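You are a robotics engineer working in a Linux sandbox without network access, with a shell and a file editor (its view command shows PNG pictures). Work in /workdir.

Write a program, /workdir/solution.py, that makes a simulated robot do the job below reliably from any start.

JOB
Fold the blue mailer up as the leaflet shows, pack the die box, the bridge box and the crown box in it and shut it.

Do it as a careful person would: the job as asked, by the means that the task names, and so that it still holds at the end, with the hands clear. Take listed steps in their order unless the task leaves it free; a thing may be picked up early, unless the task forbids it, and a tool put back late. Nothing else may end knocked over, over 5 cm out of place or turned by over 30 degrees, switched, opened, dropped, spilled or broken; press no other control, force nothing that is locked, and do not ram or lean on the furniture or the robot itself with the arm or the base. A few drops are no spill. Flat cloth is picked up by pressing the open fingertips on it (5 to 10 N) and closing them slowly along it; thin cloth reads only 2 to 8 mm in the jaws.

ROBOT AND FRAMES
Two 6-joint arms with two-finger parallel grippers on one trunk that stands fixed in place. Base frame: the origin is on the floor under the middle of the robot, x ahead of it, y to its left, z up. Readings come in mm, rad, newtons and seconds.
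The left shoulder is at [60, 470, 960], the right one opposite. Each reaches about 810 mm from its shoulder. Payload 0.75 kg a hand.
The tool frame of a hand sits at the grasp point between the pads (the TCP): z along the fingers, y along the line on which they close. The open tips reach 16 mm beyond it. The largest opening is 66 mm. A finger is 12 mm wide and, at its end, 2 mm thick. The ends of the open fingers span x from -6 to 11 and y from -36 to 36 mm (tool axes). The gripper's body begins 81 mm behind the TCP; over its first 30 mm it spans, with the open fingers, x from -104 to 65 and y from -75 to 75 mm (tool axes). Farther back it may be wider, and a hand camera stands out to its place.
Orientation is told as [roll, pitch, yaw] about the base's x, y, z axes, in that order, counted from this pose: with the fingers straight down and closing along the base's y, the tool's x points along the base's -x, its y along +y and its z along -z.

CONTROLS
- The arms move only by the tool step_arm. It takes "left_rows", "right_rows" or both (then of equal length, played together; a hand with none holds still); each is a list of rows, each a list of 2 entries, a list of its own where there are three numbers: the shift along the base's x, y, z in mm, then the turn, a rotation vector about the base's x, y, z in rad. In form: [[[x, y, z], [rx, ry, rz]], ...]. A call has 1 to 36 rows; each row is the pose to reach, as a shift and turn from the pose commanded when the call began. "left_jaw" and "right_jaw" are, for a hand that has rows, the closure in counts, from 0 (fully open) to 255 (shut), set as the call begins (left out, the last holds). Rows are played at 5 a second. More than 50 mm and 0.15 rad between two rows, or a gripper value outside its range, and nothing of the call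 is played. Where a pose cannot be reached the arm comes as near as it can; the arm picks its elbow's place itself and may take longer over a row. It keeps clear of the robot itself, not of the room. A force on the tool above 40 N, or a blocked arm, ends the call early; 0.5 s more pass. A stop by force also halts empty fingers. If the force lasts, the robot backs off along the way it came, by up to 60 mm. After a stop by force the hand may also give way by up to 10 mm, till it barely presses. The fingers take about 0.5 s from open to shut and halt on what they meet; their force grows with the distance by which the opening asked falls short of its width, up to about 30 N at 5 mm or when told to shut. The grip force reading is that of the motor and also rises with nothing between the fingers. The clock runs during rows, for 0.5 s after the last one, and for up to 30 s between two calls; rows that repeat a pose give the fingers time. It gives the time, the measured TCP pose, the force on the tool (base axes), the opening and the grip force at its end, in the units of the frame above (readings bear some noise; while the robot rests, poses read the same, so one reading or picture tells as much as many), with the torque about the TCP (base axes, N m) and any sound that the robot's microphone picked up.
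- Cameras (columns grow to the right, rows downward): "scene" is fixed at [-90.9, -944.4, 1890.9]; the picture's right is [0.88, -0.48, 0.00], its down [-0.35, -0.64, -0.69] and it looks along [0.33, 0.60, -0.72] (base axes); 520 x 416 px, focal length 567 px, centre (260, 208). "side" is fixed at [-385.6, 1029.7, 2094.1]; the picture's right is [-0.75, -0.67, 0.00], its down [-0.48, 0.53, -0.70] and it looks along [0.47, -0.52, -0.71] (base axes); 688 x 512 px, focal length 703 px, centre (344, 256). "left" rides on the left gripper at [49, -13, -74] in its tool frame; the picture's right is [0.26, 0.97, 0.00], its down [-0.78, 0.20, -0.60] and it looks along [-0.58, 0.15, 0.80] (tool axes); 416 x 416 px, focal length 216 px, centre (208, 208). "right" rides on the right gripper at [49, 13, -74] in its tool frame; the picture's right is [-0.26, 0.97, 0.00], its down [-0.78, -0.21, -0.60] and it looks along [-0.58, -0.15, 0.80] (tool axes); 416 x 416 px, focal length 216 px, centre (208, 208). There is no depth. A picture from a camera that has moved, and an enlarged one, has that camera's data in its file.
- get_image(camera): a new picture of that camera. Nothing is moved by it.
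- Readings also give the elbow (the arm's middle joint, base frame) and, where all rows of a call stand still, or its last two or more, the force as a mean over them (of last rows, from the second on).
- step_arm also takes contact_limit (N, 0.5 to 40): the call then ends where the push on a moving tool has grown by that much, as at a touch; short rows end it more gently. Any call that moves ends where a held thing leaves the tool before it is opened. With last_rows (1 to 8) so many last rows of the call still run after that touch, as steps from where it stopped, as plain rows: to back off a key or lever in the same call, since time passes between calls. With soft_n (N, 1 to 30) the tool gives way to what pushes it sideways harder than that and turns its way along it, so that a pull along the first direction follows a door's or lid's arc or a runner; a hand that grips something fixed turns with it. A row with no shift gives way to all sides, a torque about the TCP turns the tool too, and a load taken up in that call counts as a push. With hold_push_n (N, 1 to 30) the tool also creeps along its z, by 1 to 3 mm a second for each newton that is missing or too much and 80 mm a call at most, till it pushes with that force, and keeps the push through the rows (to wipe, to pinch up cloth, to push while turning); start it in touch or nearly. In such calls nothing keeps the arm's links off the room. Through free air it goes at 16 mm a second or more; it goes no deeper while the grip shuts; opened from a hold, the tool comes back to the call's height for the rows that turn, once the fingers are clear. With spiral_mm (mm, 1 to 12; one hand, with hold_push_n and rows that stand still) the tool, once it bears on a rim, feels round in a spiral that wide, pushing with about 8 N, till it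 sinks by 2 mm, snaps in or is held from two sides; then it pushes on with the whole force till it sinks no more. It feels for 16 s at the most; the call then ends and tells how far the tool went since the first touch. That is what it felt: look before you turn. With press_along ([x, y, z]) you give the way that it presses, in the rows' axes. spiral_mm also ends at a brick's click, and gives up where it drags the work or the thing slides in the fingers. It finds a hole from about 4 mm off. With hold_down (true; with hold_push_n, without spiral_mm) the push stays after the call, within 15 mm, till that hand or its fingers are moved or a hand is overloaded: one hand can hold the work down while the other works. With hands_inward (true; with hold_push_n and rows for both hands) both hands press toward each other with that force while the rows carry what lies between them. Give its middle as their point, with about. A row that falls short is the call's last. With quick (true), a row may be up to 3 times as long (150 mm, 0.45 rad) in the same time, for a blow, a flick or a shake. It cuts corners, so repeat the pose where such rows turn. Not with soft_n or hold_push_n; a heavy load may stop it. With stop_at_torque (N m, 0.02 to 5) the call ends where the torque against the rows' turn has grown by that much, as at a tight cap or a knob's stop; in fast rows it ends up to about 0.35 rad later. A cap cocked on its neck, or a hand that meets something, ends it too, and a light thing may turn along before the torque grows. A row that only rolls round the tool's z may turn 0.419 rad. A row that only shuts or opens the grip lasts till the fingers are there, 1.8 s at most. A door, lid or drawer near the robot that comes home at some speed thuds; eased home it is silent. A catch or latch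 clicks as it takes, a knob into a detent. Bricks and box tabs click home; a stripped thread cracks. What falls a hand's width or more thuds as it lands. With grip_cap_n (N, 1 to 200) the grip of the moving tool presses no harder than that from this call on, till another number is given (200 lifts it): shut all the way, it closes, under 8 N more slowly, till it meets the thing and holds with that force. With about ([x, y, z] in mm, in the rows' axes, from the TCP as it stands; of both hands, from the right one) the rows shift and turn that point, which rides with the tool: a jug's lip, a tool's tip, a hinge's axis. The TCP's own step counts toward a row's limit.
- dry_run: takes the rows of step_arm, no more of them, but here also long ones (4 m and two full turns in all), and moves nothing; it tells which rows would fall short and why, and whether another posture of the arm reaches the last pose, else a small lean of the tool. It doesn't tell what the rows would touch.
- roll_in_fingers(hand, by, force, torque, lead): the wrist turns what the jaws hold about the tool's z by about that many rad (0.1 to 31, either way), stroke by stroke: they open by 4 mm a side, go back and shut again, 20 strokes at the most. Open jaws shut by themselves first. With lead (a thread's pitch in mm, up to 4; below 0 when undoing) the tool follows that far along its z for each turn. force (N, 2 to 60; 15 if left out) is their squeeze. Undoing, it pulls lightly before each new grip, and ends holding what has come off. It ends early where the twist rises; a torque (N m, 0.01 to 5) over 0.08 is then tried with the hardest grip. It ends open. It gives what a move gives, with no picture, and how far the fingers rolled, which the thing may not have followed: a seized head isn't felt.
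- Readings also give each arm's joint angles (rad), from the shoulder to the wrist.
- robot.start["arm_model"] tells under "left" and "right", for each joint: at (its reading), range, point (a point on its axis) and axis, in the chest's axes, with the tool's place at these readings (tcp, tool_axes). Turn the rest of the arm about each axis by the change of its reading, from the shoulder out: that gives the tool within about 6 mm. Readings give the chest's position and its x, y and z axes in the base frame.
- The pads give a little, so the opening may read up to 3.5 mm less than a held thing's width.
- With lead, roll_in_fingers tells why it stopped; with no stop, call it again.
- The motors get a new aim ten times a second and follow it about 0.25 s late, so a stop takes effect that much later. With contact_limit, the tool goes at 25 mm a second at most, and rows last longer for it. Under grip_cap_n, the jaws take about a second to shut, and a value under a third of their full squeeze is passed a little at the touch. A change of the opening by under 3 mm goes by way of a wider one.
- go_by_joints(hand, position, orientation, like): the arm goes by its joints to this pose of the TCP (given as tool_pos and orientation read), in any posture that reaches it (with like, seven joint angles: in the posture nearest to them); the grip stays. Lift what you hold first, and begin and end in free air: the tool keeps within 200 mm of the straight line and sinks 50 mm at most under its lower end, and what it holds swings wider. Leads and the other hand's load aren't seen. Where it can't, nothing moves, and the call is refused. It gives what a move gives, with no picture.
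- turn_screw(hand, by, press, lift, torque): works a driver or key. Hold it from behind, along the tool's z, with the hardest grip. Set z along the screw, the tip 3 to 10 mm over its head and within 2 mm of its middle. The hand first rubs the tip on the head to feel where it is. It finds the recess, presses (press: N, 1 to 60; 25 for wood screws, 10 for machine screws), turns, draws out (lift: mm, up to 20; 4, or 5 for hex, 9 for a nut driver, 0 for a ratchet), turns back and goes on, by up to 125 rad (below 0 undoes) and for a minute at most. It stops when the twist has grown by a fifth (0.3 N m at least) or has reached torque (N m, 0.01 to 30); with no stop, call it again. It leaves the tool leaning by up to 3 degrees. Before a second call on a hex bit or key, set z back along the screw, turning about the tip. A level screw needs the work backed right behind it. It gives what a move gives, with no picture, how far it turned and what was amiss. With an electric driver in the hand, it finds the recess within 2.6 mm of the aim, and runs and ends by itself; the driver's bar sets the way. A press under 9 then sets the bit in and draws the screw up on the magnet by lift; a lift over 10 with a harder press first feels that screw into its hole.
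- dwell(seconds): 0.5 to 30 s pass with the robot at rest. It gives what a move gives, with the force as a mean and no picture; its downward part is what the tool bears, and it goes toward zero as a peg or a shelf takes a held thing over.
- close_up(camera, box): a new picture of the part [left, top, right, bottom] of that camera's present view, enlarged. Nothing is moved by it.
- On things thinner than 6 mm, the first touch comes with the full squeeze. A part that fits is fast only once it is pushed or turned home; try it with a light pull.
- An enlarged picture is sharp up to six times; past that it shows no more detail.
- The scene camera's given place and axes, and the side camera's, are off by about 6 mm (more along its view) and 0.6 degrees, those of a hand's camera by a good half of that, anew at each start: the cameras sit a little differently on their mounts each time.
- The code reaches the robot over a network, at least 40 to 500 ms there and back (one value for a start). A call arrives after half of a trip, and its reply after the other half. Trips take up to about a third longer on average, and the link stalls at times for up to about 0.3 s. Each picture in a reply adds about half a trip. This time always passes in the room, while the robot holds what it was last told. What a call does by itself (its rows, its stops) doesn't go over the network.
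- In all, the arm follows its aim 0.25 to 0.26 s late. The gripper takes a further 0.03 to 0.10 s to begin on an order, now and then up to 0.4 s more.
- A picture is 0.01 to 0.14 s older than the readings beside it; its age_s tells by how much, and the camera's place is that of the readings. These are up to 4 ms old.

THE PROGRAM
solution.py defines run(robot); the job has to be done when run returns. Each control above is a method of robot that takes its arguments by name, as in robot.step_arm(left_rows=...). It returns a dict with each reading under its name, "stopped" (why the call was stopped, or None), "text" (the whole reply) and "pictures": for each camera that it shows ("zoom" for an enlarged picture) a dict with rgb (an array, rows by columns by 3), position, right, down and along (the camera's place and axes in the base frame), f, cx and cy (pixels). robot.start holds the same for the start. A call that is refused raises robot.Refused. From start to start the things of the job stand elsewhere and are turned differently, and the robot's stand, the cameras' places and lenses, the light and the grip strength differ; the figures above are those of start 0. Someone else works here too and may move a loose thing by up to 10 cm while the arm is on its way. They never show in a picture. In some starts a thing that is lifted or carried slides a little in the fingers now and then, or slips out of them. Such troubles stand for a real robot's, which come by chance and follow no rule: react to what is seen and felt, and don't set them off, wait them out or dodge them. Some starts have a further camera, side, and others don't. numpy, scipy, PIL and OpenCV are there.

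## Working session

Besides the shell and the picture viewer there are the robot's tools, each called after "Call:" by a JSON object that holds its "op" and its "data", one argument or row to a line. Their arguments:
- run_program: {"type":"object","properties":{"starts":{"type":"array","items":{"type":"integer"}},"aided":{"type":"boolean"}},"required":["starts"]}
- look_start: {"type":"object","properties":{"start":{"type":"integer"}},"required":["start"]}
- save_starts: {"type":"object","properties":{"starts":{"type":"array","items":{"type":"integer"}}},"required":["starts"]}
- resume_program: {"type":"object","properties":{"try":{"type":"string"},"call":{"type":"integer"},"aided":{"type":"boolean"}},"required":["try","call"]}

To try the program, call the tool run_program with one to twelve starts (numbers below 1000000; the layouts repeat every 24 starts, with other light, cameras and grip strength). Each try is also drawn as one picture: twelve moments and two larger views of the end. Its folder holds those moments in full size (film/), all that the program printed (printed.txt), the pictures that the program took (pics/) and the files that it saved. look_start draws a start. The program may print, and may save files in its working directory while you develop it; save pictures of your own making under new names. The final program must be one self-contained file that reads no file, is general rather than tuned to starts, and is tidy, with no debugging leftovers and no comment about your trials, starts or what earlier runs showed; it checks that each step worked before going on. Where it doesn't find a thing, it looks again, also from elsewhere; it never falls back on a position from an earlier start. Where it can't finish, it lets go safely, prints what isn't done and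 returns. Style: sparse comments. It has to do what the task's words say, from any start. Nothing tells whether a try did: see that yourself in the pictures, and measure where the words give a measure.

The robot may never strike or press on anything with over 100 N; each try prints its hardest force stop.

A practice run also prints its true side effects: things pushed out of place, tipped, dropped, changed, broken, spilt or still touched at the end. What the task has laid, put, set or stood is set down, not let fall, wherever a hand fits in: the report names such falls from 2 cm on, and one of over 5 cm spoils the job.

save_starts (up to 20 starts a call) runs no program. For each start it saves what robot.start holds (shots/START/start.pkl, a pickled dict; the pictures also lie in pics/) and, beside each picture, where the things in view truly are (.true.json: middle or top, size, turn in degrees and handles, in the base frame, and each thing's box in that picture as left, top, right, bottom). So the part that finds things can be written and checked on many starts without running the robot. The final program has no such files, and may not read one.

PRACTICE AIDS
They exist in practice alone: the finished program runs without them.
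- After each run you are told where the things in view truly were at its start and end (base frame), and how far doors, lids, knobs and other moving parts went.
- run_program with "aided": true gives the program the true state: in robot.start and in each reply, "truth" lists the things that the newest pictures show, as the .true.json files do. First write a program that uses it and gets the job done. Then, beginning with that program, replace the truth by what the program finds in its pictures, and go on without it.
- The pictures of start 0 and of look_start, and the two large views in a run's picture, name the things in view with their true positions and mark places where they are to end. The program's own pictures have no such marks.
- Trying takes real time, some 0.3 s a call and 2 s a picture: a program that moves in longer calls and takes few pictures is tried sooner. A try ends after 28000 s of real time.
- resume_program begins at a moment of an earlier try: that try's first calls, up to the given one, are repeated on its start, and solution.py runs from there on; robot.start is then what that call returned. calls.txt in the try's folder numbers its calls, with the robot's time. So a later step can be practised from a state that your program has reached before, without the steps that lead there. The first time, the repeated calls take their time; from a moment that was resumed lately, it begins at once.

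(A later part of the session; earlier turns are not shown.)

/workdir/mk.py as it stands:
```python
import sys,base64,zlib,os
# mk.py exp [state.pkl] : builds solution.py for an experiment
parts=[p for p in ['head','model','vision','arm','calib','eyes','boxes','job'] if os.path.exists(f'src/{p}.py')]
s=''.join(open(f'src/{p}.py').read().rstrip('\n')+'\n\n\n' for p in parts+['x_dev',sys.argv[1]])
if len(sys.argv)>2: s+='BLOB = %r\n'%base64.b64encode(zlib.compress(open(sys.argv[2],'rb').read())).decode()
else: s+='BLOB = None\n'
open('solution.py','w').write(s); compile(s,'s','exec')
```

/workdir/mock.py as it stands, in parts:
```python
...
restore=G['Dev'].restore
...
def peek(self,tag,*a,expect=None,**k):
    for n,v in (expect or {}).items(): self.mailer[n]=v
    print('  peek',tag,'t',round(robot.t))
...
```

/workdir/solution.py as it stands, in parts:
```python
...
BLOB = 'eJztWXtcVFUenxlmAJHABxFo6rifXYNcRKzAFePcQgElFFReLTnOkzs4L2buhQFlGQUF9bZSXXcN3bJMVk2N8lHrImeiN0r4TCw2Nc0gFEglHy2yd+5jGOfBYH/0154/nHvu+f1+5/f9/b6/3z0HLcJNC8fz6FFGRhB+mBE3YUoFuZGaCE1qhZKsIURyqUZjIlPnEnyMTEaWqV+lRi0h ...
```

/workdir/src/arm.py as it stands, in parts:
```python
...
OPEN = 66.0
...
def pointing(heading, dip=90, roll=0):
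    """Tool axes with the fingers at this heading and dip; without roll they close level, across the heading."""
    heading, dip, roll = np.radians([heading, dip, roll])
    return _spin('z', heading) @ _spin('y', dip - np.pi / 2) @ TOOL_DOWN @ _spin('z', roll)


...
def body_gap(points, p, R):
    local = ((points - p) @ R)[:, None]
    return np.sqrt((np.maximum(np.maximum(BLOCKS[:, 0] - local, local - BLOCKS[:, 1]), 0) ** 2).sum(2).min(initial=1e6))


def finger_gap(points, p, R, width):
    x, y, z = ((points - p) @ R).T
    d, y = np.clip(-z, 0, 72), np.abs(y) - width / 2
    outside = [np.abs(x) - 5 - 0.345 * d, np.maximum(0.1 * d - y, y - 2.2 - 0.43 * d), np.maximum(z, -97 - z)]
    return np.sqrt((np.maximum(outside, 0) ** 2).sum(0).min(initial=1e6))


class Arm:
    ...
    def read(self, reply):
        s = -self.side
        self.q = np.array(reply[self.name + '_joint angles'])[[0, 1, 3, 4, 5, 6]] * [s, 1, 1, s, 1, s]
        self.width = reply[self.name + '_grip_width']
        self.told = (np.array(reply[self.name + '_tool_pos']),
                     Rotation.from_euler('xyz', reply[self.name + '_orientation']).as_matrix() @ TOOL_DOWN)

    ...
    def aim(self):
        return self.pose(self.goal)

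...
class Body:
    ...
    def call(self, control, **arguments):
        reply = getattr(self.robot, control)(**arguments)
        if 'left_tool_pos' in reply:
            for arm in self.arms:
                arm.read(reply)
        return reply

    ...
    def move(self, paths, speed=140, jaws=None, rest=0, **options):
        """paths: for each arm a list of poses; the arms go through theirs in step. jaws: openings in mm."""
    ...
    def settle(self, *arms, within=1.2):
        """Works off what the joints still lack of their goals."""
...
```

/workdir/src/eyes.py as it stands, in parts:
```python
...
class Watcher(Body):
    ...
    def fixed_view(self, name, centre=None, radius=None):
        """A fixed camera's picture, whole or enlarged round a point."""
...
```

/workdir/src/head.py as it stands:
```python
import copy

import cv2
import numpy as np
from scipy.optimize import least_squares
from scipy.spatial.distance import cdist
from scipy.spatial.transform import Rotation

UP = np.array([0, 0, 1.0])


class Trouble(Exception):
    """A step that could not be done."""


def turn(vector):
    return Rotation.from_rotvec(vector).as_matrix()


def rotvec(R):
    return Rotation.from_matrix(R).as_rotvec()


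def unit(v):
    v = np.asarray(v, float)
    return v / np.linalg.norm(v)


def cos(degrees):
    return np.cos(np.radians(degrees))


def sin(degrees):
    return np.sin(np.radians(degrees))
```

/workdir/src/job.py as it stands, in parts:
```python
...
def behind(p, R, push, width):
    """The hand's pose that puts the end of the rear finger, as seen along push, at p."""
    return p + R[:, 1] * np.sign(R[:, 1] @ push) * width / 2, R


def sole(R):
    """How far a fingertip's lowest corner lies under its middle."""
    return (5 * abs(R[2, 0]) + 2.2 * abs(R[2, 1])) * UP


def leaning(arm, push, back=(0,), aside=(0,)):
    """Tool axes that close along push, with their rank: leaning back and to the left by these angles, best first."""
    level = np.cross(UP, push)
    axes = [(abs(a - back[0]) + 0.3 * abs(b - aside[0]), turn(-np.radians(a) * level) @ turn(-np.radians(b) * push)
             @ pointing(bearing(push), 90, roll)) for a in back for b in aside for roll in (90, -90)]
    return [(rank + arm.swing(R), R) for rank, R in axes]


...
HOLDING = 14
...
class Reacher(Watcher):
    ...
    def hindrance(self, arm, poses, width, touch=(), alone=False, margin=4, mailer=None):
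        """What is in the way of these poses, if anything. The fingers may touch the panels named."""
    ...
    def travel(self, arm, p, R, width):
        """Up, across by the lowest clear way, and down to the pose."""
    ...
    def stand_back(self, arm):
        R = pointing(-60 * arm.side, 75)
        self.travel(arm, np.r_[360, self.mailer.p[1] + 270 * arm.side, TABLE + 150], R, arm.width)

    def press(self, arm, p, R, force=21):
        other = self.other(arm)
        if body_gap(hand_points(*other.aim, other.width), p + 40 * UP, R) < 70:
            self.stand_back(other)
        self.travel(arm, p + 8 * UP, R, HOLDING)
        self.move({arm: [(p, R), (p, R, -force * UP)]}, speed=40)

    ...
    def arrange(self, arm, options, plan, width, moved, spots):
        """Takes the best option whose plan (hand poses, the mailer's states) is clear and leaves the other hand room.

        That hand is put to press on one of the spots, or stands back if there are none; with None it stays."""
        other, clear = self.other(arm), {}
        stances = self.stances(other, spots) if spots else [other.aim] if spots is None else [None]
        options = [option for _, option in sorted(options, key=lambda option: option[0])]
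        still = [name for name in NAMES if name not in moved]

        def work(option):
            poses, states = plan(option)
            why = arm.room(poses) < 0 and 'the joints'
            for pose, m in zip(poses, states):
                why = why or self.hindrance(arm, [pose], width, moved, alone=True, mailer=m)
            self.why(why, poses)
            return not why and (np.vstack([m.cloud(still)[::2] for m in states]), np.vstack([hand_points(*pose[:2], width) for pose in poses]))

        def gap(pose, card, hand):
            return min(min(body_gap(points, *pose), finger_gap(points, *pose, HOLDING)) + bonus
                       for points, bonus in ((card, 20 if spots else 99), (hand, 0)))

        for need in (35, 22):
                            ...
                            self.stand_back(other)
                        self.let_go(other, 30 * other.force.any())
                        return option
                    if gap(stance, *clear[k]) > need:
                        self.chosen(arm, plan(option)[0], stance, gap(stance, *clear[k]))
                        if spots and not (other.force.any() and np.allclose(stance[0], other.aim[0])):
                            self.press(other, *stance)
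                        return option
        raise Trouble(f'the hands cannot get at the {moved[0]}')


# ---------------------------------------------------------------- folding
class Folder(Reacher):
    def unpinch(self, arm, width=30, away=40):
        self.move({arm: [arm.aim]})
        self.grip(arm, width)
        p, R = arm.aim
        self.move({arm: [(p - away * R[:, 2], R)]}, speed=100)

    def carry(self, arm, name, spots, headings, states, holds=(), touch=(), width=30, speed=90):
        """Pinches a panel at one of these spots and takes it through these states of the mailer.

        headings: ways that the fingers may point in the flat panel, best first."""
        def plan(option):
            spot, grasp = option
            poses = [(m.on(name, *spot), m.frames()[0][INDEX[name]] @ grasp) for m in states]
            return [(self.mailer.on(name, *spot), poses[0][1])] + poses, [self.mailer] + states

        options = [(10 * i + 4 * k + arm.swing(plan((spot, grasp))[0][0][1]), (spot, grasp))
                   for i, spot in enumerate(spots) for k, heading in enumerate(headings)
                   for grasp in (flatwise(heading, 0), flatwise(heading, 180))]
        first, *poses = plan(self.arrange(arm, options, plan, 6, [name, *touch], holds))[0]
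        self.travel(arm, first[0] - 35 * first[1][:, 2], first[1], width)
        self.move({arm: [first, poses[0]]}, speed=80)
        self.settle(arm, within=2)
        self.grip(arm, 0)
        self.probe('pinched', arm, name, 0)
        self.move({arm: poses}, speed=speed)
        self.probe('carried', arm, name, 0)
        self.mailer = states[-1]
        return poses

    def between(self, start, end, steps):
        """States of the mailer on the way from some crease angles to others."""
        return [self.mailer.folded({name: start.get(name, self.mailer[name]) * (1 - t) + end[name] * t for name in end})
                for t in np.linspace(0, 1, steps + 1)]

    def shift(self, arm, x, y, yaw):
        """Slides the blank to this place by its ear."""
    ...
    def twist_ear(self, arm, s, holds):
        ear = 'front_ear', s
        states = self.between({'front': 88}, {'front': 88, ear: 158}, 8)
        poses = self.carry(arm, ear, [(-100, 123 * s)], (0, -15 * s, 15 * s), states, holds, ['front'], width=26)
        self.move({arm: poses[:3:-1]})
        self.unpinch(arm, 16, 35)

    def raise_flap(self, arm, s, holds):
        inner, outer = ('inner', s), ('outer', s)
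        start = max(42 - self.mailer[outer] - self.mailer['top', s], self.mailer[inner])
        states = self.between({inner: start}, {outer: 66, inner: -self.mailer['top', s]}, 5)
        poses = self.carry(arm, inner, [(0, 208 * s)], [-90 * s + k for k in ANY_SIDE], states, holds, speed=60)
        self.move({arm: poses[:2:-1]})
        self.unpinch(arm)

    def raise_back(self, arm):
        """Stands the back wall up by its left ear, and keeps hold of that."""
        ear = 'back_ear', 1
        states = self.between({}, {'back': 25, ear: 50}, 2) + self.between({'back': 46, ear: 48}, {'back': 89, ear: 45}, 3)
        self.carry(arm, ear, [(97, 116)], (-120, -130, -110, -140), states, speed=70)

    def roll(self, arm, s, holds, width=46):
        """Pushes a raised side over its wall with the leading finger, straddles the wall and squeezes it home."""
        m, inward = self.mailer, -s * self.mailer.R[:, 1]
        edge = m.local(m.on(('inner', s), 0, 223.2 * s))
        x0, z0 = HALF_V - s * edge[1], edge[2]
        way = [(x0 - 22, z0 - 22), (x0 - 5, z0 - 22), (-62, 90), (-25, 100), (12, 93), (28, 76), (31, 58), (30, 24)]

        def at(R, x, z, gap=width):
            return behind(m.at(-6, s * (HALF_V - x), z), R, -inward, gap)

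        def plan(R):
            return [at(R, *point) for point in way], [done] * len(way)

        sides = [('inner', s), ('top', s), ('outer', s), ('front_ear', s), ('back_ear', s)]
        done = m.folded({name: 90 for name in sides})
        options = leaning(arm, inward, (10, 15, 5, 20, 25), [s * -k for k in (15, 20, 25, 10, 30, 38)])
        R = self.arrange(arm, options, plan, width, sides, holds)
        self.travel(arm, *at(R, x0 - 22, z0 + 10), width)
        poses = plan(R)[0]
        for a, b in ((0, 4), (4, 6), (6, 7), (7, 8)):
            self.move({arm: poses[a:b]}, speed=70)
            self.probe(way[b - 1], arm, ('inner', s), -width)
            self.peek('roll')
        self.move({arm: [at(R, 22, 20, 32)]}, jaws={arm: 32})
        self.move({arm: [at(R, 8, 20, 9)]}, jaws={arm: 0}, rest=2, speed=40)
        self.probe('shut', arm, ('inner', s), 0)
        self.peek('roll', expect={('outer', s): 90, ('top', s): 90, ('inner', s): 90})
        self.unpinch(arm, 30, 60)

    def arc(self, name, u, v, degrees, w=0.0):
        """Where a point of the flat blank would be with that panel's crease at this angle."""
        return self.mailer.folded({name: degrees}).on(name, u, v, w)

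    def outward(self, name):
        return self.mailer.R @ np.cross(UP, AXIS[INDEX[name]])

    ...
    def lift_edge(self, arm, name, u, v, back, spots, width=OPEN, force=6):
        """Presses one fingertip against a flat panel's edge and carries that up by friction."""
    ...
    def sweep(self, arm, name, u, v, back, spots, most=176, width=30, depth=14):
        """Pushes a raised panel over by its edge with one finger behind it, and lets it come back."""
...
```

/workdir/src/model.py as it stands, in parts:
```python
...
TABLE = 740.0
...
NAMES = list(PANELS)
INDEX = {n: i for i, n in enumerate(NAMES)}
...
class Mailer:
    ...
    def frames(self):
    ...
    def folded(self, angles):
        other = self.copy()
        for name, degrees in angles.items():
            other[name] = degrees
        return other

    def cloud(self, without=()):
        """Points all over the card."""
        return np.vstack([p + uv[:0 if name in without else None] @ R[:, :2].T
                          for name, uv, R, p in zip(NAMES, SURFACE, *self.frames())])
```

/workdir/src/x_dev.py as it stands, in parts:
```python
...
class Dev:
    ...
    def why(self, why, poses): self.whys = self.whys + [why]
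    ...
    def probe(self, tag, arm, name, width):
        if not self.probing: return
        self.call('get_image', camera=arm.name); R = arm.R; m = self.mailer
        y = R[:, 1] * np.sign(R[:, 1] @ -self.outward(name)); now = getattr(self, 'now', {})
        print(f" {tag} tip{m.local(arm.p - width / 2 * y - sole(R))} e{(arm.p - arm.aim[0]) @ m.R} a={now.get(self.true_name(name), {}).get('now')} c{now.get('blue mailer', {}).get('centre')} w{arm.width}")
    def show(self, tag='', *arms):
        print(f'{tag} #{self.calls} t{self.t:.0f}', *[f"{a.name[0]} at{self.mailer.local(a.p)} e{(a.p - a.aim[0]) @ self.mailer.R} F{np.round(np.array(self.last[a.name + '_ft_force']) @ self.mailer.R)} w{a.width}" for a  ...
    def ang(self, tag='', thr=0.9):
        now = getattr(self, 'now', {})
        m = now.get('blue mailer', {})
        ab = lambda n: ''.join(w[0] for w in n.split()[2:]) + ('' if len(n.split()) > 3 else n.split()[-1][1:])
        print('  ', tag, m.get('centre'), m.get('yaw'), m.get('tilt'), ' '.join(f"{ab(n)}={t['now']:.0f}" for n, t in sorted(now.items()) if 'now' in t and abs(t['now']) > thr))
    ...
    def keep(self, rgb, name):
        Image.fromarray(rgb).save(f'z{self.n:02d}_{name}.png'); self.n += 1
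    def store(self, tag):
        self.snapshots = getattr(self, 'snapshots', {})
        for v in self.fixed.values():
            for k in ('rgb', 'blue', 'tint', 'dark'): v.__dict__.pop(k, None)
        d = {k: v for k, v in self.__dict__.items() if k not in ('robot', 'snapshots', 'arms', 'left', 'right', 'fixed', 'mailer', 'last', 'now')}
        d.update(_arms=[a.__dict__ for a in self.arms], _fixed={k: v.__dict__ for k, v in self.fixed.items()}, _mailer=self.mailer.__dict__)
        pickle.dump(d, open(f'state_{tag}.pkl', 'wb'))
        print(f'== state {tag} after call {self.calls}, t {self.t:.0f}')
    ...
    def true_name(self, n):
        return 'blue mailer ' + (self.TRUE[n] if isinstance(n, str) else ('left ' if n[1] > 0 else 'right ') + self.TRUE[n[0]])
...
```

```bash
cd /workdir; python - <<'E'
s=open('src/job.py').read()
s=s.replace("""        states = self.between({}, {'back': 25, ear: 50}, 2) + self.between({'back': 46, ear: 48}, {'back': 89, ear: 45}, 3)
        self.carry(arm, ear, [(97, 116)], (-120, -130, -110, -140), states, speed=70)
""","""        states = self.between({ear: 50}, {'back': 89, ear: 45}, 5)
        self.carry(arm, ear, [(99, 116)], (-120, -115, -130, -110), states, speed=70)

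    def raise_front(self, arm, holds):
        ear = 'front_ear', 1
        states = self.between({ear: 42}, {'front': 95, ear: 0}, 5)
        poses = self.carry(arm, ear, [(-99, 118)], (-60, -50, -65, -40), states, holds, speed=70)
        self.move({arm: poses[:2:-1]})
        self.unpinch(arm)
""")
open('src/job.py','w').write(s)
E
cat > f1.py <<'E'
POSES=list(itertools.product((390,),(140,185,235,285),(-30,-15,0,15)))
el,er=('back_ear',1),('back_ear',-1); fl=('front_ear',1); A={el:86}; B={el:86,er:86}; C={**B,'front':86}; D={**C,('front_ear',1):78,('front_ear',-1):78}
STAGES=[('earR.R',A,lambda b,L,R:b.lift_edge(R,er,84,-137.3,(25,20,30,35,40,45),[(84,-40),(40,-30),(0,0)])),
('earRsw',{**A,er:15},lambda b,L,R:b.sweep(R,er,84,-137.3,(25,20,30,35,40,45),[(40,30),(0,0),(0,40)])),
('frsw.L',{**B,'front':15},lambda b,L,R:b.sweep(L,'front',-121.5,35,(20,15,10,5),[(35,-40),(35,-65),(0,-120)],width=66)),
('fe.L',B,lambda b,L,R:b.lift_edge(L,fl,-84,137.3,(20,15,25,10),[(-20,20),(0,0),(-20,-40),(-20,-70),(0,-120)])),
('fraise',{**B,fl:25},lambda b,L,R:b.raise_front(L,[(0,0),(0,-40),(0,-70),(0,-120)])),
('frsw45',{**B,'front':45},lambda b,L,R:b.sweep(L,'front',-121.5,35,(20,15,10,5),[(35,-40),(35,-65),(0,-120)])),
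('raiseR',{**D,('inner',-1):25},lambda b,L,R:b.raise_flap(R,-1,[(0,-50),(0,0),(0,40)])),
('back',D,lambda b,L,R:b.raise_back(L))]
E
python mk.py e11 runs/032_start22/state_dragged.pkl; python fmap.py f1.py
```

```text
                earR.R   earRsw   frsw.L   fe.L     fraise   frsw45   raiseR   back     
 390  140  -30  65/-30   65/30    68!/-120 70/20    -jt      68!/-120 39/0     -j       
 390  140  -15  65/-30   63/30    54!/-65  70/0     -jt      54!/-40  42/-50   ok       
 390  140    0  63/0     52/30    -Hcjp    70/0     -jpt     -Hjp     42/-50   -jt      
 390  140   15  58/0     45/30    -Hjp     68/-40   -j       -Hjp     42/-50   -j       
 390  185  -30  65/0     60/30    68!/-120 70/-40   -jt      68!/-120 39/0     -j       
 390  185  -15  65/-30   45/30    -Hcjp    70/-40   -jt      -Hjp     42/0     ok       
 390  185    0  58/0     -j       -Hcjp    70/-40   -jpt     -Hjp     42/-50   ok       
 390  185   15  46/0     -j       -Hjp     70/-40   -j       -Hjp     42/-50   -j       
 390  235  -30  60/0     -j       62!/-120 70/-70   -jt      68!/-120 39/0     -j       
 390  235  -15  54/-40   -j       -Hcjp    70/-70   -jt      -Hjp     41/0     ok       
 390  235    0  46/-40   -j       -Hcjp    70/-70   -jpt     -Hjp     42/-50   ok       
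 390  235   15  -j       -j       -Hjp     70/-40   -jp      -Hjp     39/-50   ok       
 390  285  -30  50/0     -j       -Hcjp    70/-120  -jt      -Hjp     -j       -j       
 390  285  -15  -j       -j       -Hcjp    70/-120  -jt      -Hjp     -j       ok       
 390  285    0  -j       -j       -Hcjp    70/-120  -jpt     -Hjp     -jt      ok       
 390  285   15  -j       -j       -Hjp     -Hjp     -jp      -Hjp     -j       ok       
```

```bash
cd /workdir; cat > src/e11.py <<'E'
class X(Dev, Folder): pass
def run(robot):
    b = X.__new__(X).restore(robot, BLOB); L, R = b.arms
    b.peek('s')
    e = ('back_ear', -1); sp = [(20, -20), (0, 0), (0, -40), (-30, -40)]
    b.lift_edge(L, e, 84, -137.3, (15, 10, 5, 0), sp); b.peek('lift', expect={e: 15})
    if b.mailer[e] > 4: b.sweep(L, e, 84, -137.3, (15, 10, 5, 0), sp); b.peek('sweep', expect={e: 86})
    b.store('ears')
    b.shift(L, 390, 180, np.radians(-10)); b.peek('shift'); b.store('shifted')
    b.lift_edge(L, 'front', -121.5, 22, (20, 15, 10, 5), [(0, 0), (20, -20), (0, -40)]); b.peek('lift', expect={'front': 15})
    if b.mailer['front'] > 4: b.sweep(L, 'front', -121.5, 30, (20, 15, 10, 5), [(0, -195)]); b.peek('sweep', expect={'front': 86})
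    b.store('front')
    if b.mailer['front'] < 60: return
    for s in (1, -1):
        b.twist_ear(L, s, [(10, -195)]); b.peek('twist', expect={('front_ear', s): 78})
    b.store('twisted')
E
python mk.py e11 runs/032_start22/state_dragged.pkl; python mock.py 2>&1 | tail -30
```

```text
  peek s t 0
     left z[0.34, 0.24, -0.91]>[0.34, 0.24, -0.91] x[-0.9  0.1 -0.3] other at[-30.  -40.    5.3] z[0.71, 0.3, -0.64] gap 38
  peek lift t 27
     left z[0.34, 0.16, -0.93]>[0.34, 0.16, -0.93] x[-0.9  0.1 -0.3] other at[-30.  -40.    5.3] z[0.77, 0.04, -0.64] gap 41
  peek sweep t 38
   MOCK call 90 right body on table 726
  peek shift t 52
     left z[0.16, -0.34, -0.93]>[0.16, -0.34, -0.93] x[-0.1 -0.9  0.3] other at[ -0.  -40.    4.7] z[-0.02, 0.64, -0.77] gap 39
  peek lift t 75
     left z[0.07, -0.62, -0.79]>[0.07, -0.62, -0.79] x[-0.1 -0.8  0.6] other at[  -0.  -195.     3.6] z[0.16, 0.39, -0.91] gap 70
   MOCK call 109 right body near ('outer', -1)
   MOCK call 109 right body near ('top', -1)
   MOCK call 109 right body near ('inner', -1)
  peek sweep t 95
     left z[0.03, 0.0, -1.0]>[0.03, 0.0, -1.0] x[-0. -1. -0.] other at[  -0.  -195.     3.6] z[0.16, 0.39, -0.91] gap 87
  peek twist t 114
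     left z[0.03, -0.26, -0.97]>[0.13, 0.24, -0.96] x[ 0.   1.  -0.3] other at[  10.  -195.     5.3] z[-0.21, 0.74, -0.64] gap 40
  peek twist t 142
```

Call:
{"op": "resume_program", "data": {
  "try": "032_start22",
  "call": 69,
  "aided": true
}}

```text
start 22: the program ran to its end; ended at 231 s after 67 calls; force stops 0; side effects: case mailer is still touched; picture: runs/039_start22/film.png
truly, at the start (base frame, mm): blue mailer middle [374.0, 163.0, 741.0], turned -80.0 degrees; die box middle [587.0, -188.0, 755.0], turned -87.0 degrees; blue mailer inside top [378.0, 164.0, 743.0], turned -80.0 degrees; bridge box middle [502.0, -183.0, 754.0], turned -94.0 degrees; crown box middle [422.0, -178.0, 754.0], turned -100.0 degrees; blue mailer front wall middle [286.0, 148.0, 741.0], turned to 0.0 degrees (shut 90.0, open 0.0); blue mailer right front ear middle [306.0, 40.0, 741.0], turned to -0.0 degrees (shut 90.0, open 0.0); blue mailer right outer wall middle [395.0, 44.0, 741.0], turned to -0.0 degrees (shut 90.0, open 0.0); blue mailer right wall top middle [401.0, 9.0, 741.0], turned to 0.0 degrees (shut 90.0, open 0.0); blue mailer back wall middle [461.0, 179.0, 741.0], turned to 0.0 degrees (shut 90.0, open 0.0); blue mailer left front ear middle [268.0, 256.0, 741.0], turned to -0.0 degrees (shut 90.0, open 0.0); blue mailer right back ear middle [479.0, 70.0, 741.0], turned to 0.0 degrees (shut 90.0, open 0.0); blue mailer left outer wall middle [353.0, 282.0, 741.0], turned to -0.0 degrees (shut 90.0, open 0.0); blue mailer right inner wall middle [407.0, -26.0, 741.0], turned to 0.0 degrees (shut 90.0, open 0.0); blue mailer left wall top middle [346.0, 318.0, 741.0], turned to 0.0 degrees (shut 90.0, open 0.0); blue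 mailer left back ear middle [441.0, 287.0, 741.0], turned to 0.0 degrees (shut 90.0, open 0.0)
truly, at the end (base frame, mm): blue mailer middle [390.0, 182.0, 741.0], turned -101.0 degrees; die box middle [587.0, -188.0, 755.0], turned -87.0 degrees; blue mailer inside top [394.0, 182.0, 743.0], turned -101.0 degrees; bridge box middle [502.0, -183.0, 754.0], turned -94.0 degrees; crown box middle [422.0, -178.0, 754.0], turned -100.0 degrees; blue mailer back wall middle [477.0, 166.0, 741.0], turned to 0.0 degrees (shut 90.0, open 0.0); blue mailer front wall middle [303.0, 199.0, 742.0], turned to 0.1 degrees (shut 90.0, open 0.0); blue mailer right outer wall middle [368.0, 63.0, 742.0], turned to 0.3 degrees (shut 90.0, open 0.0); blue mailer right back ear middle [456.0, 58.0, 742.0], turned to 0.3 degrees (shut 90.0, open 0.0); blue mailer left front ear middle [324.0, 306.0, 742.0], turned to 0.1 degrees (shut 90.0, open 0.0); blue mailer right wall top middle [361.0, 28.0, 742.0], turned to 0.8 degrees (shut 90.0, open 0.0); blue mailer left back ear middle [492.0, 252.0, 767.0], turned to 85.6 degrees (shut 90.0, open 0.0); blue mailer right front ear middle [283.0, 90.0, 742.0], turned to 0.3 degrees (shut 90.0, open 0.0); blue mailer lid middle [563.0, 150.0, 742.0], turned to 0.0 degrees (shut 90.0, open 0.0); blue mailer left outer wall middle [412.0, 301.0, 742.0], turned to 0.2 degrees (shut 90.0, open 0.0); blue mailer right inner wall middle [355.0, -7.0, 743.0], turned to -0.0 degrees (shut 90.0, open 0.0)
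truly, parts that move: blue mailer front wall turns from 90 (shut) to 0 (open) degrees: 0 at the start, 0 to 8.9 on the way, 0.1 at the end; blue mailer right front ear turns from 90 (shut) to 0 (open) degrees: -0 at the start, -0 to 0.3 on the way, 0.3 at the end; blue mailer right outer wall turns from 90 (shut) to 0 (open) degrees: -0 at the start, -0 to 0.7 on the way, 0.3 at the end; blue mailer right wall top turns from 90 (shut) to 0 (open) degrees: 0 at the start, 0 to 1 on the way, 0.8 at the end; blue mailer back wall turns from 90 (shut) to 0 (open) degrees: 0 at the start, 0 to 0 on the way, 0 at the end; blue mailer left front ear turns from 90 (shut) to 0 (open) degrees: -0 at the start, -0 to 0.1 on the way, 0.1 at the end; blue mailer right back ear turns from 90 (shut) to 0 (open) degrees: 0 at the start, 0 to 0.3 on the way, 0.3 at the end; blue mailer left outer wall turns from 90 (shut) to 0 (open) degrees: -0 at the start, -0 to 0.2 on the way, 0.2 at the end
   s [392.0, 188.0, 742.0] -71.0 0 lbe=86
     left z[0.34, 0.24, -0.91]>[0.34, 0.24, -0.91] x[-0.9  0.1 -0.3] other at[-30.  -40.    5.3] z[0.7, 0.3, -0.64] gap 37
 touch tip[  82.7 -144.9   -2.5] e[-1.5 -1.5 -1.2] a=0.2 c[392.0, 188.0, 741.0] w65.5
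 in tip[  72.9 -137.7   -2.3] e[-11.6  -0.4  -1.4] a=0.2 c[392.0, 188.0, 741.0] w65.5
 10 tip[  61.7 -136.4    1.7] e[-22.2  -0.   -7.3] a=0.2 c[392.0, 188.0, 741.0] w65.6
 22 tip[  60.6 -134.1   12.2] e[-23.1  -0.7  -7.2] a=0.2 c[392.0, 188.0, 741.0] w65.6
 33 tip[  60.7 -131.8   22.4] e[-22.9  -3.1  -6.1] a=0.2 c[392.0, 188.0, 741.0] w65.6
 56 tip[  74.1 -115.3   40.1] e[-9.8 -1.1 -3.2] a=0.2 c[392.0, 188.0, 741.0] w65.6
   lift [392.0, 188.0, 741.0] -71.0 0 rwt=1
== state ears after call 98, t 171
 pinched tip[94.4 87.3 29.4] e[-0.6  0.1 -0.3] a=85.0 c[391.0, 189.0, 742.0] w1.5
 carried tip[119.5  23.6  29.5] e[-2.1 -0.8 -0.2] a=85.7 c[388.0, 182.0, 742.0] w1.5
   shift [388.0, 182.0, 741.0] -100.0 0 lbe=86
== state shifted after call 113, t 191
     left z[0.09, -0.0, -1.0]>[0.09, -0.0, -1.0] x[-0. -1.  0.] other at[ 20.  -20.    5.3] z[-0.02, 0.77, -0.64] gap 40
 touch tip[-128.1   21.9   -1.9] e[-0.6 -0.2 -0.6] a=0.2 c[388.0, 182.0, 741.0] w66.0
 in tip[-119.9   20.6   -2. ] e[ 1.6 -1.8 -0. ] a=0.1 c[388.0, 182.0, 741.0] w66.1
 10 tip[-119.3   21.     7.7] e[ 1.2 -1.7 -3.2] a=8.9 c[388.0, 182.0, 741.0] w66.1
 22 tip[-102.1   21.6   26. ] e[14.5 -0.6  3.2] a=0.1 c[390.0, 182.0, 741.0] w65.6
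 33 tip[-98.8  21.9  36.2] e[12.1 -0.4  2.3] a=0.1 c[390.0, 182.0, 741.0] w65.6
 56 tip[-88.   22.4  54.4] e[4.8 0.3 1.2] a=0.1 c[390.0, 182.0, 741.0] w65.6
   lift [390.0, 182.0, 741.0] -101.0 0 lbe=86
== state front after call 136, t 228
```

```bash
cd /workdir; cat > src/e12.py <<'E'
class X(Dev, Folder):
    def trial(b, arm, name, u, v, back, aside, force, speed=15, angles=(4, 8, 12, 15), width=OPEN):
        out = b.outward(name); m = b.mailer
        def at(R, angle, away=0.0, up=0.0):
            return behind(b.arc(name, u, v, angle) + sole(R) + away * out + up * UP, R, -out, width)
        R = [R for _, R in sorted(leaning(arm, -out, (back,), (aside,)), key=lambda o: o[0]) if not b.hindrance(arm, [at(R, 0, 8)], width)]
        if not R: return print('skip', back, aside, [b.hindrance(arm, [at(R, 0, 8)], width) for _, R in leaning(arm, -out, (back,), (aside,))])
        R = R[0]; push = -out; log = []
        def note():
            y = arm.R[:, 1] * np.sign(arm.R[:, 1] @ push); tip = arm.p - width / 2 * y - sole(arm.R)
            a = getattr(b, 'now', {}).get(b.true_name(name), {}).get('now', 0); d = tip - b.arc(name, u, v, a)
            log.append(f"{a:.1f}({d @ push:.1f},{d[2]:.1f}|F{np.array(b.last[arm.name + '_ft_force']) @ out:.0f},{b.last[arm.name + '_ft_force'][2]:.0f})")
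        b.travel(arm, *at(R, 0, 6, 7), width); b.settle(arm)
        b.move({arm: [(*at(R, 0, 6, -1.5), -2.5 * UP)]}, speed=30); b.call('get_image', camera=arm.name)
        ramp = ((3, 0.15), (0, 0.3), (-2, 0.45), (-2, 0.45), (-1, 0.65), (0, 0.85), (0, 1))
        b.move({arm: [(*at(R, 0, away, -1.5), share * force * push - 2.5 * UP) for away, share in ramp]}, speed=30); note()
        for k, a in enumerate(angles):
            b.move({arm: [(*at(R, 0, 0, -1), force * push - UP)] * (k == 0) + [(*at(R, a), force * push)]}, speed=speed); note()
        b.move({arm: [at(R, angles[-1]), at(R, angles[-1], 8, 5)]}, speed=60); note()
        print(back, aside, force, *log)
        b.peek('t', save=False, hands=[])
def run(robot):
    b = X.__new__(X).restore(robot, BLOB); L, R = b.arms
    p = b.mailer.at(0, -30, 1.5); A = pointing(80, 45); b.press(R, p + sole(A), A, 24)
    for back, aside, force in ((5, 0, 6), (5, 0, 10), (5, 0, 14), (12, 20, 6), (12, 20, 10), (20, 38, 10), (2, 0, 10)):
        b.trial(L, 'front', -121.5, 22, back, aside, force)
E
python mk.py e12 runs/039_start22/state_shifted.pkl; python mock.py 2>&1 | tail -30
```

```text
5 0 6 0.0(-0.0,-1.5|F0,0) 0.0(0.2,4.5|F0,0) 0.0(0.6,9.0|F0,0) 0.0(1.4,13.5|F0,0) 0.0(2.2,16.8|F0,0) 0.0(-5.8,21.8|F0,0)
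  peek t t 20
5 0 10 0.0(-0.0,-1.5|F0,0) 0.0(0.2,4.5|F0,0) 0.0(0.6,9.0|F0,0) 0.0(1.4,13.5|F0,0) 0.0(2.2,16.8|F0,0) 0.0(-5.8,21.8|F0,0)
  peek t t 31
5 0 14 0.0(-0.0,-1.5|F0,0) 0.0(0.2,4.5|F0,0) 0.0(0.6,9.0|F0,0) 0.0(1.4,13.5|F0,0) 0.0(2.2,16.8|F0,0) 0.0(-5.8,21.8|F0,0)
  peek t t 43
skip 12 20 ['the joints', 'the joints']
skip 12 20 ['the joints', 'the joints']
skip 20 38 ['the platform', 'the platform']
2 0 10 0.0(-0.0,-1.5|F0,0) 0.0(0.2,4.5|F0,0) 0.0(0.6,9.0|F0,0) 0.0(1.4,13.5|F0,0) 0.0(2.2,16.8|F0,0) 0.0(-5.8,21.8|F0,0)
  peek t t 54
```

```bash
cd /workdir; sed -i 's/(12, 20, 6), (12, 20, 10), (20, 38, 10), (2, 0, 10)/(10, -10, 6), (10, -10, 10), (12, 38, 10), (2, 0, 10)/' src/e12.py
python mk.py e12 runs/039_start22/state_shifted.pkl; python mock.py 2>&1 | cut -c1-60 | tail -30
```

```text
5 0 6 0.0(-0.0,-1.5|F0,0) 0.0(0.2,4.5|F0,0) 0.0(0.6,9.0|F0,0
  peek t t 20
5 0 10 0.0(-0.0,-1.5|F0,0) 0.0(0.2,4.5|F0,0) 0.0(0.6,9.0|F0,
  peek t t 31
5 0 14 0.0(-0.0,-1.5|F0,0) 0.0(0.2,4.5|F0,0) 0.0(0.6,9.0|F0,
  peek t t 43
skip 10 -10 ['the platform', 'the platform']
skip 10 -10 ['the platform', 'the platform']
12 38 10 0.0(-0.0,-1.5|F0,0) 0.0(0.2,4.5|F0,0) 0.0(0.6,9.0|F
  peek t t 56
2 0 10 0.0(-0.0,-1.5|F0,0) 0.0(0.2,4.5|F0,0) 0.0(0.6,9.0|F0,
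  peek t t 69
```

Call:
{"op": "resume_program", "data": {
  "try": "039_start22",
  "call": 113,
  "aided": true
}}

```text
start 22: the program crashed; ended at 222 s after 19 calls; force stops 1, the hardest at 40 N; side effects: case mailer is still touched; picture: runs/040_start22/film.png
truly, at the start (base frame, mm): blue mailer middle [374.0, 163.0, 741.0], turned -80.0 degrees; die box middle [587.0, -188.0, 755.0], turned -87.0 degrees; blue mailer inside top [378.0, 164.0, 743.0], turned -80.0 degrees; bridge box middle [502.0, -183.0, 754.0], turned -94.0 degrees; crown box middle [422.0, -178.0, 754.0], turned -100.0 degrees; blue mailer front wall middle [286.0, 148.0, 741.0], turned to 0.0 degrees (shut 90.0, open 0.0); blue mailer right front ear middle [306.0, 40.0, 741.0], turned to -0.0 degrees (shut 90.0, open 0.0); blue mailer right outer wall middle [395.0, 44.0, 741.0], turned to -0.0 degrees (shut 90.0, open 0.0); blue mailer right wall top middle [401.0, 9.0, 741.0], turned to 0.0 degrees (shut 90.0, open 0.0); blue mailer back wall middle [461.0, 179.0, 741.0], turned to 0.0 degrees (shut 90.0, open 0.0); blue mailer left front ear middle [268.0, 256.0, 741.0], turned to -0.0 degrees (shut 90.0, open 0.0); blue mailer right back ear middle [479.0, 70.0, 741.0], turned to 0.0 degrees (shut 90.0, open 0.0); blue mailer left outer wall middle [353.0, 282.0, 741.0], turned to -0.0 degrees (shut 90.0, open 0.0); blue mailer right inner wall middle [407.0, -26.0, 741.0], turned to 0.0 degrees (shut 90.0, open 0.0); blue mailer left wall top middle [346.0, 318.0, 741.0], turned to 0.0 degrees (shut 90.0, open 0.0); blue mailer left back ear middle [441.0, 287.0, 741.0], turned to 0.0 degrees (shut 90.0, open 0.0)
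truly, at the end (base frame, mm): blue mailer middle [396.0, 178.0, 741.0], turned -103.0 degrees; die box middle [587.0, -188.0, 755.0], turned -87.0 degrees; blue mailer inside top [400.0, 177.0, 743.0], turned -103.0 degrees; bridge box middle [502.0, -183.0, 754.0], turned -94.0 degrees; crown box middle [422.0, -178.0, 754.0], turned -100.0 degrees; blue mailer front wall middle [310.0, 198.0, 742.0], turned to 0.0 degrees (shut 90.0, open 0.0); blue mailer left front ear middle [335.0, 305.0, 742.0], turned to 0.2 degrees (shut 90.0, open 0.0); blue mailer right outer wall middle [369.0, 60.0, 742.0], turned to 0.7 degrees (shut 90.0, open 0.0); blue mailer back wall middle [483.0, 158.0, 741.0], turned to -0.0 degrees (shut 90.0, open 0.0); blue mailer right front ear middle [286.0, 90.0, 742.0], turned to 0.9 degrees (shut 90.0, open 0.0); blue mailer right back ear middle [457.0, 51.0, 742.0], turned to 0.4 degrees (shut 90.0, open 0.0); blue mailer right wall top middle [361.0, 25.0, 742.0], turned to 0.5 degrees (shut 90.0, open 0.0); blue mailer left outer wall middle [423.0, 296.0, 742.0], turned to 0.4 degrees (shut 90.0, open 0.0); blue mailer right inner wall middle [353.0, -9.0, 743.0], turned to -0.1 degrees (shut 90.0, open 0.0); blue mailer left back ear middle [501.0, 243.0, 767.0], turned to 85.5 degrees (shut 90.0, open 0.0); blue mailer left wall top middle [431.0, 331.0, 742.0], turned to -0.2 degrees (shut 90.0, open 0.0)
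truly, parts that move: blue mailer front wall turns from 90 (shut) to 0 (open) degrees: 0 at the start, 0 to 3.7 on the way, 0 at the end; blue mailer right front ear turns from 90 (shut) to 0 (open) degrees: -0 at the start, -0 to 0.9 on the way, 0.9 at the end; blue mailer right outer wall turns from 90 (shut) to 0 (open) degrees: -0 at the start, -0 to 0.7 on the way, 0.7 at the end; blue mailer right wall top turns from 90 (shut) to 0 (open) degrees: 0 at the start, 0 to 1 on the way, 0.5 at the end; blue mailer back wall turns from 90 (shut) to 0 (open) degrees: 0 at the start, -0.1 to 0 on the way, -0 at the end; blue mailer left front ear turns from 90 (shut) to 0 (open) degrees: -0 at the start, -0 to 0.2 on the way, 0.2 at the end; blue mailer right back ear turns from 90 (shut) to 0 (open) degrees: 0 at the start, 0 to 0.4 on the way, 0.4 at the end; blue mailer left outer wall turns from 90 (shut) to 0 (open) degrees: -0 at the start, -0 to 0.4 on the way, 0.4 at the end
5 0 6 0.0(2.2,-2.3|F5,-4) 3.6(2.9,-2.1|F4,-7) 0.4(7.0,7.2|F1,-7) 0.4(17.3,14.7|F1,-6) 0.4(18.8,18.2|F2,-6) 0.4(-3.9,21.8|F-6,-5)
   t [390.0, 181.0, 741.0] -100.0 0 lbe=86
   !! stopped in row 7 (right hand): the force on the tool passed its limit at 40 N (the readings are from after the stop); the commanded pose is now the measured one None []
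Traceback (most recent call last):
  File "solution.py", line 1268, in run
    b.trial(L, 'front', -121.5, 22, back, aside, force)
    ~~~~~~~^^^^^^^^^^^^^^^^^^^^^^^^^^^^^^^^^^^^^^^^^^^^
  File "solution.py", line 1258, in trial
    b.move({arm: [(*at(R, 0, away, -1.5), share * force * push - 2.5 * UP) for away, share in ramp]}, speed=30); note()
    ~~~~~~^^^^^^^^^^^^^^^^^^^^^^^^^^^^^^^^^^^^^^^^^^^^^^^^^^^^^^^^^^^^^^^^^^^^^^^^^^^^^^^^^^^^^^^^^^^^^^^^^^^^^
  File "solution.py", line 599, in move
    self.play(poses, options)
    ~~~~~~~~~^^^^^^^^^^^^^^^^
  File "solution.py", line 622, in play
    raise Trouble(f"a move was cut short: {reply['stopped'] or short[0]}")
<run_path>.Trouble: a move was cut short: stopped in row 7 (right hand): the force on the tool passed its limit at 40 N (the readings are from after the stop); the commanded pose is now the measured one
```

```bash
cd /workdir
python - <<'E'
s=open('src/model.py').read()
s=s.replace("    def cloud(self","""    def tipped(self, name, degrees):
        \"\"\"Folded at this panel's crease, with the panel staying where it is.\"\"\"
        other = self.folded({name: degrees})
        (R0, p0), (R1, p1) = ([part[INDEX[name]] for part in m.frames()] for m in (self, other))
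        other.R, other.p = R0 @ R1.T @ self.R, p0 + R0 @ R1.T @ (self.p - p1)
        return other

    def cloud(self""")
open('src/model.py','w').write(s)
s=open('src/job.py').read()
a=s.index("    def raise_back(self"); b=s.index("    def roll(self")
s=s[:a]+'''    def by_handle(self, arm, states_for, holds=()):
        """Takes the mailer through states_for(the ear's angle) by its left back ear."""
        for angle in (50, 60, 40, 70):
            try:
                return self.carry(arm, HANDLE, [(99, 116)], (-120, -110, -130, -100), states_for(angle), holds, speed=70)
            except NoWay:
                pass
        raise NoWay('the back ear is out of reach')

    def break_front(self, arm, most=55):
        """Tips the blank up over its front wall, which the other hand keeps on the table."""
        def states(ear):
            return [self.mailer.folded({HANDLE: ear}).tipped('front', most * t / 4) for t in (0, 1, 2, 3, 4, 3, 2, 1, 0)]

        self.by_handle(arm, states, [(-95, -50), (-100, -65), (-90, -30)])
        self.unpinch(arm)

    def break_right(self, arm, most=56):
        """Tips the blank up over its right side; the table turns the back ear up as well."""
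        def states(ear):
            steps = [(0, 0), (18, 0), (36, 0)] + [(36, most * t / 4) for t in (1, 2, 3, 4, 3, 2, 1)] + [(36, 0), (18, 0), (0, 0)]
            return [self.mailer.folded({HANDLE: ear, 'back': back, ('back_ear', -1): 1.1 * tip}).tipped(('outer', -1), tip)
                    for back, tip in steps]

        self.by_handle(arm, states, [(15, -125), (25, -132), (35, -135)])
        self.unpinch(arm)

    def raise_back(self, arm):
        """Stands the back wall up by its left ear, and keeps hold of that."""
        self.by_handle(arm, lambda ear: self.between({HANDLE: ear}, {'back': 89, HANDLE: ear - 5}, 5))

'''+s[b:]
s=s.replace("class Folder(Reacher):","HANDLE = 'back_ear', 1\n\n\nclass Folder(Reacher):")
s=s.replace("raise Trouble(f'the hands cannot get at","raise NoWay(f'the hands cannot get at")
s=s.replace("""        still = [name for name in NAMES if name not in moved]

""","\n").replace("np.vstack([m.cloud(still)[::2] for m in states])","card[card[:, 2] > TABLE + 6]").replace("            self.why(why, poses)\n","            self.why(why, poses)\n            card = np.vstack([m.cloud() for m in states])[::2]\n")
s=s.replace("""            return min(min(body_gap(points, *pose), finger_gap(points, *pose, HOLDING)) + bonus
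                       for points, bonus in ((card, 20 if spots else 99), (hand, 0)))
""","""            return min(min(body_gap(points, *pose), finger_gap(points, *pose, HOLDING)) + bonus
                       for points, bonus in ((card, 99 if spots is None else 18), (hand, 0)))
""")
open('src/job.py','w').write(s)
s=open('src/head.py').read()
s=s.replace("def turn(",'''class NoWay(Trouble):
    """A step for which no clear poses were found."""


def turn(''',1)
open('src/head.py','w').write(s)
E
cat > f1.py <<'E'
POSES=list(itertools.product((390,),(140,185,235,285),(-25,-10,5,20)))
el,er=('back_ear',1),('back_ear',-1); A={el:86}; C={**A,'front':86}; D={**C,('front_ear',1):78,('front_ear',-1):78}; E={**D,er:30,('outer',-1):27}
STAGES=[('brfront',A,lambda b,L,R:b.break_front(L)),
('frsw.L',{**A,'front':25},lambda b,L,R:b.sweep(L,'front',-121.5,30,(15,20,10,5),[(45,-60),(0,-195)])),
('frsw.R',{**A,'front':25},lambda b,L,R:b.sweep(R,'front',-121.5,-45,(15,20,10,5,25),[(45,40),(90,0),(0,195)])),
('brright',D,lambda b,L,R:b.break_right(L)),
('earsw.R',E,lambda b,L,R:b.sweep(R,er,95,-137.3,(25,20,30,35,40,45),[(30,30),(0,0),(0,50)])),
('earsw.L',{**E,('outer',-1):0},lambda b,L,R:b.sweep(L,er,95,-137.3,(10,5,0,-10),[(0,-120),(-25,-130),(-20,-195)])),
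('back',E,lambda b,L,R:b.raise_back(L))]
E
python mk.py e11 runs/032_start22/state_dragged.pkl; time python fmap.py f1.py
```

```text
                brfront  frsw.L   frsw.R   brright  earsw.R  earsw.L  back     
 390  140  -25  49!/-50  80/-195  -jp      49!/-125 50/30    80!/-120 -jt      
 390  140  -10  46/-50   60/-195  -jp      46!/-125 55!/30   69/-195  ok       
 390  140    5  42/-50   -jp      -jp      46!/-125 -cj      60/-195  ok       
 390  140   20  36/-50   52/-195  65/195   -Hj      -j       70/-130  -j       
 390  185  -25  -Hj      80/-195  -jp      49!/-125 44/30    80!/-120 -jt      
 390  185  -10  42!/-50  60/-195  -jp      46!/-125 -cj      76/-130  ok       
 390  185    5  42/-50   -jp      -jp      42!/-125 -j       76/-195  ok       
 390  185   20  42/-50   52/-195  48/195   -Hj      -j       68/-130  ok       
 390  235  -25  -Hj      65/-195  -j       49!/-125 -j       80/-120  ok       
 390  235  -10  -Hj      60/-195  -j       42!/-125 -j       80/-195  ok       
 390  235    5  42/-65   -jp      -j       42!/-125 -j       80/-130  ok       
 390  235   20  42/-50   52/-195  -j       -Hjt     -j       80/-130  ok       
 390  285  -25  -Hj      65/-195  -j       49!/-125 -j       68/-120  ok       
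 390  285  -10  -Hj      60/-195  -j       42!/-125 -j       80/-195  ok       
 390  285    5  42!/-65  -jp      -j       -Hjt     -j       80/-130  ok       
 390  285   20  42/-50   52/-195  -j       -Hjt     -j       80/-130  ok       
real	0m49.763s
user	1m31.654s
sys	0m4.734s
```

```bash
cd /workdir; cat > src/e13.py <<'E'
class X(Dev, Folder): pass
def run(robot):
    b = X.__new__(X).restore(robot, BLOB); L, R = b.arms; er = ('back_ear', -1)
    b.break_front(L); b.peek('tip', expect={'front': 25, HANDLE: 86}); b.store('tipped')
    b.sweep(L, 'front', -121.5, 30, (15, 20, 10, 5), [(45, -60), (0, -195)]); b.peek('sweep', expect={'front': 86})
    b.store('front')
    if b.mailer['front'] < 60: return
    for s in (1, -1):
        b.twist_ear(L, s, [(10, -195)]); b.peek('twist', expect={('front_ear', s): 78})
    b.store('twisted')
    b.break_right(L); b.peek('tip', expect={er: 30, HANDLE: 86}); b.store('right')
    b.sweep(L, er, 95, -137.3, (10, 5, 0, -10), [(15, -125), (0, -120), (-25, -130), (-20, -195)]); b.peek('sweep', expect={er: 86})
    b.stand_back(R); b.peek('end'); b.store('ears')
E
python - <<'E'
s=open('/workdir/src/job.py').read()
s=s.replace("""        self.move({arm: poses}, speed=speed)
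        self.probe('carried', arm, name, 0)
""","""        for k in range(0, len(poses), 4):
            self.move({arm: poses[k:k + 4]}, speed=speed)
            self.probe_all(arm, states[min(k + 3, len(poses) - 1)])
""").replace("        self.probe('pinched', arm, name, 0)\n","        self.probe_all(arm, states[0])\n")
open('/workdir/src/job.py','w').write(s)
d=open('/workdir/src/x_dev.py').read()
d=d.replace("    def show(self","""    def probe_all(self, arm, m):
        if not self.probing: return
        v = self.fixed_view('side', m.at(20, 0, 50), 260); self.keep(v.rgb, 'p')
        self.ang(f"  e{(arm.p - arm.aim[0]) @ m.R} w{arm.width}", 2.5)
    def show(self""")
open('/workdir/src/x_dev.py','w').write(d)
E
python mk.py e13 runs/039_start22/state_shifted.pkl; python mock.py 2>&1 | cut -c1-160 | tail -30
```

```text
     left z[-0.5, -0.56, -0.66]>[-0.5, -0.56, -0.66] x[ 0.9 -0.3 -0.4] other at[-95.  -50.    3.6] z[-0.08, 0.42, -0.91] gap 26
   MOCK call 125 left joint limit [-0.1  1.3  0.5 -0.6  2.  -2.9]
  peek tip t 27
     left z[0.07, -0.62, -0.78]>[0.07, -0.62, -0.78] x[-0.1 -0.8  0.6] other at[ 45. -60.   4.] z[0.02, 0.5, -0.87] gap 43
   MOCK call 126 left joint limit [-0.1  1.3  0.5 -0.6  2.  -2.9]
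   MOCK call 127 left joint limit [-0.1  1.3  0.5 -0.6  2.  -2.9]
   MOCK call 128 left joint limit [-0.1  1.3  0.5 -0.6  2.  -2.9]
  peek sweep t 50
     left z[0.03, 0.0, -1.0]>[0.03, 0.0, -1.0] x[ 0. -1.  0.] other at[  10.  -195.     3.6] z[0.17, 0.39, -0.91] gap 88
  peek twist t 77
     left z[0.03, -0.26, -0.97]>[0.13, 0.24, -0.96] x[ 0.   1.  -0.3] other at[  10.  -195.     5.3] z[-0.22, 0.73, -0.64] gap 41
  peek twist t 107
     left z[-0.34, -0.61, -0.72]>[-0.34, -0.61, -0.72] x[-0.9  0.2  0.3] other at[  15.  -125.     4.4] z[0.01, 0.57, -0.82] gap 22
   MOCK call 164 right body on table 733
  peek tip t 141
     left z[0.18, 0.17, -0.97]>[0.18, 0.17, -0.97] x[-1.   0.  -0.2] other at[ -25. -130.    5.] z[0.43, 0.56, -0.7] gap 39
  peek sweep t 161
   MOCK call 187 right platform [327.  49. 722.]
   MOCK call 187 right body on table 742
   MOCK call 188 hands 21 apart
  peek end t 167
```

```bash
cd /workdir; sed -i "s/b.break_front(L); b.peek/b.break_front(L); b.let_go(R, 50); b.peek/" src/e13.py; python mk.py e13 runs/039_start22/state_shifted.pkl; python mock.py 2>&1 | grep -c Trace
```

```text
0
```

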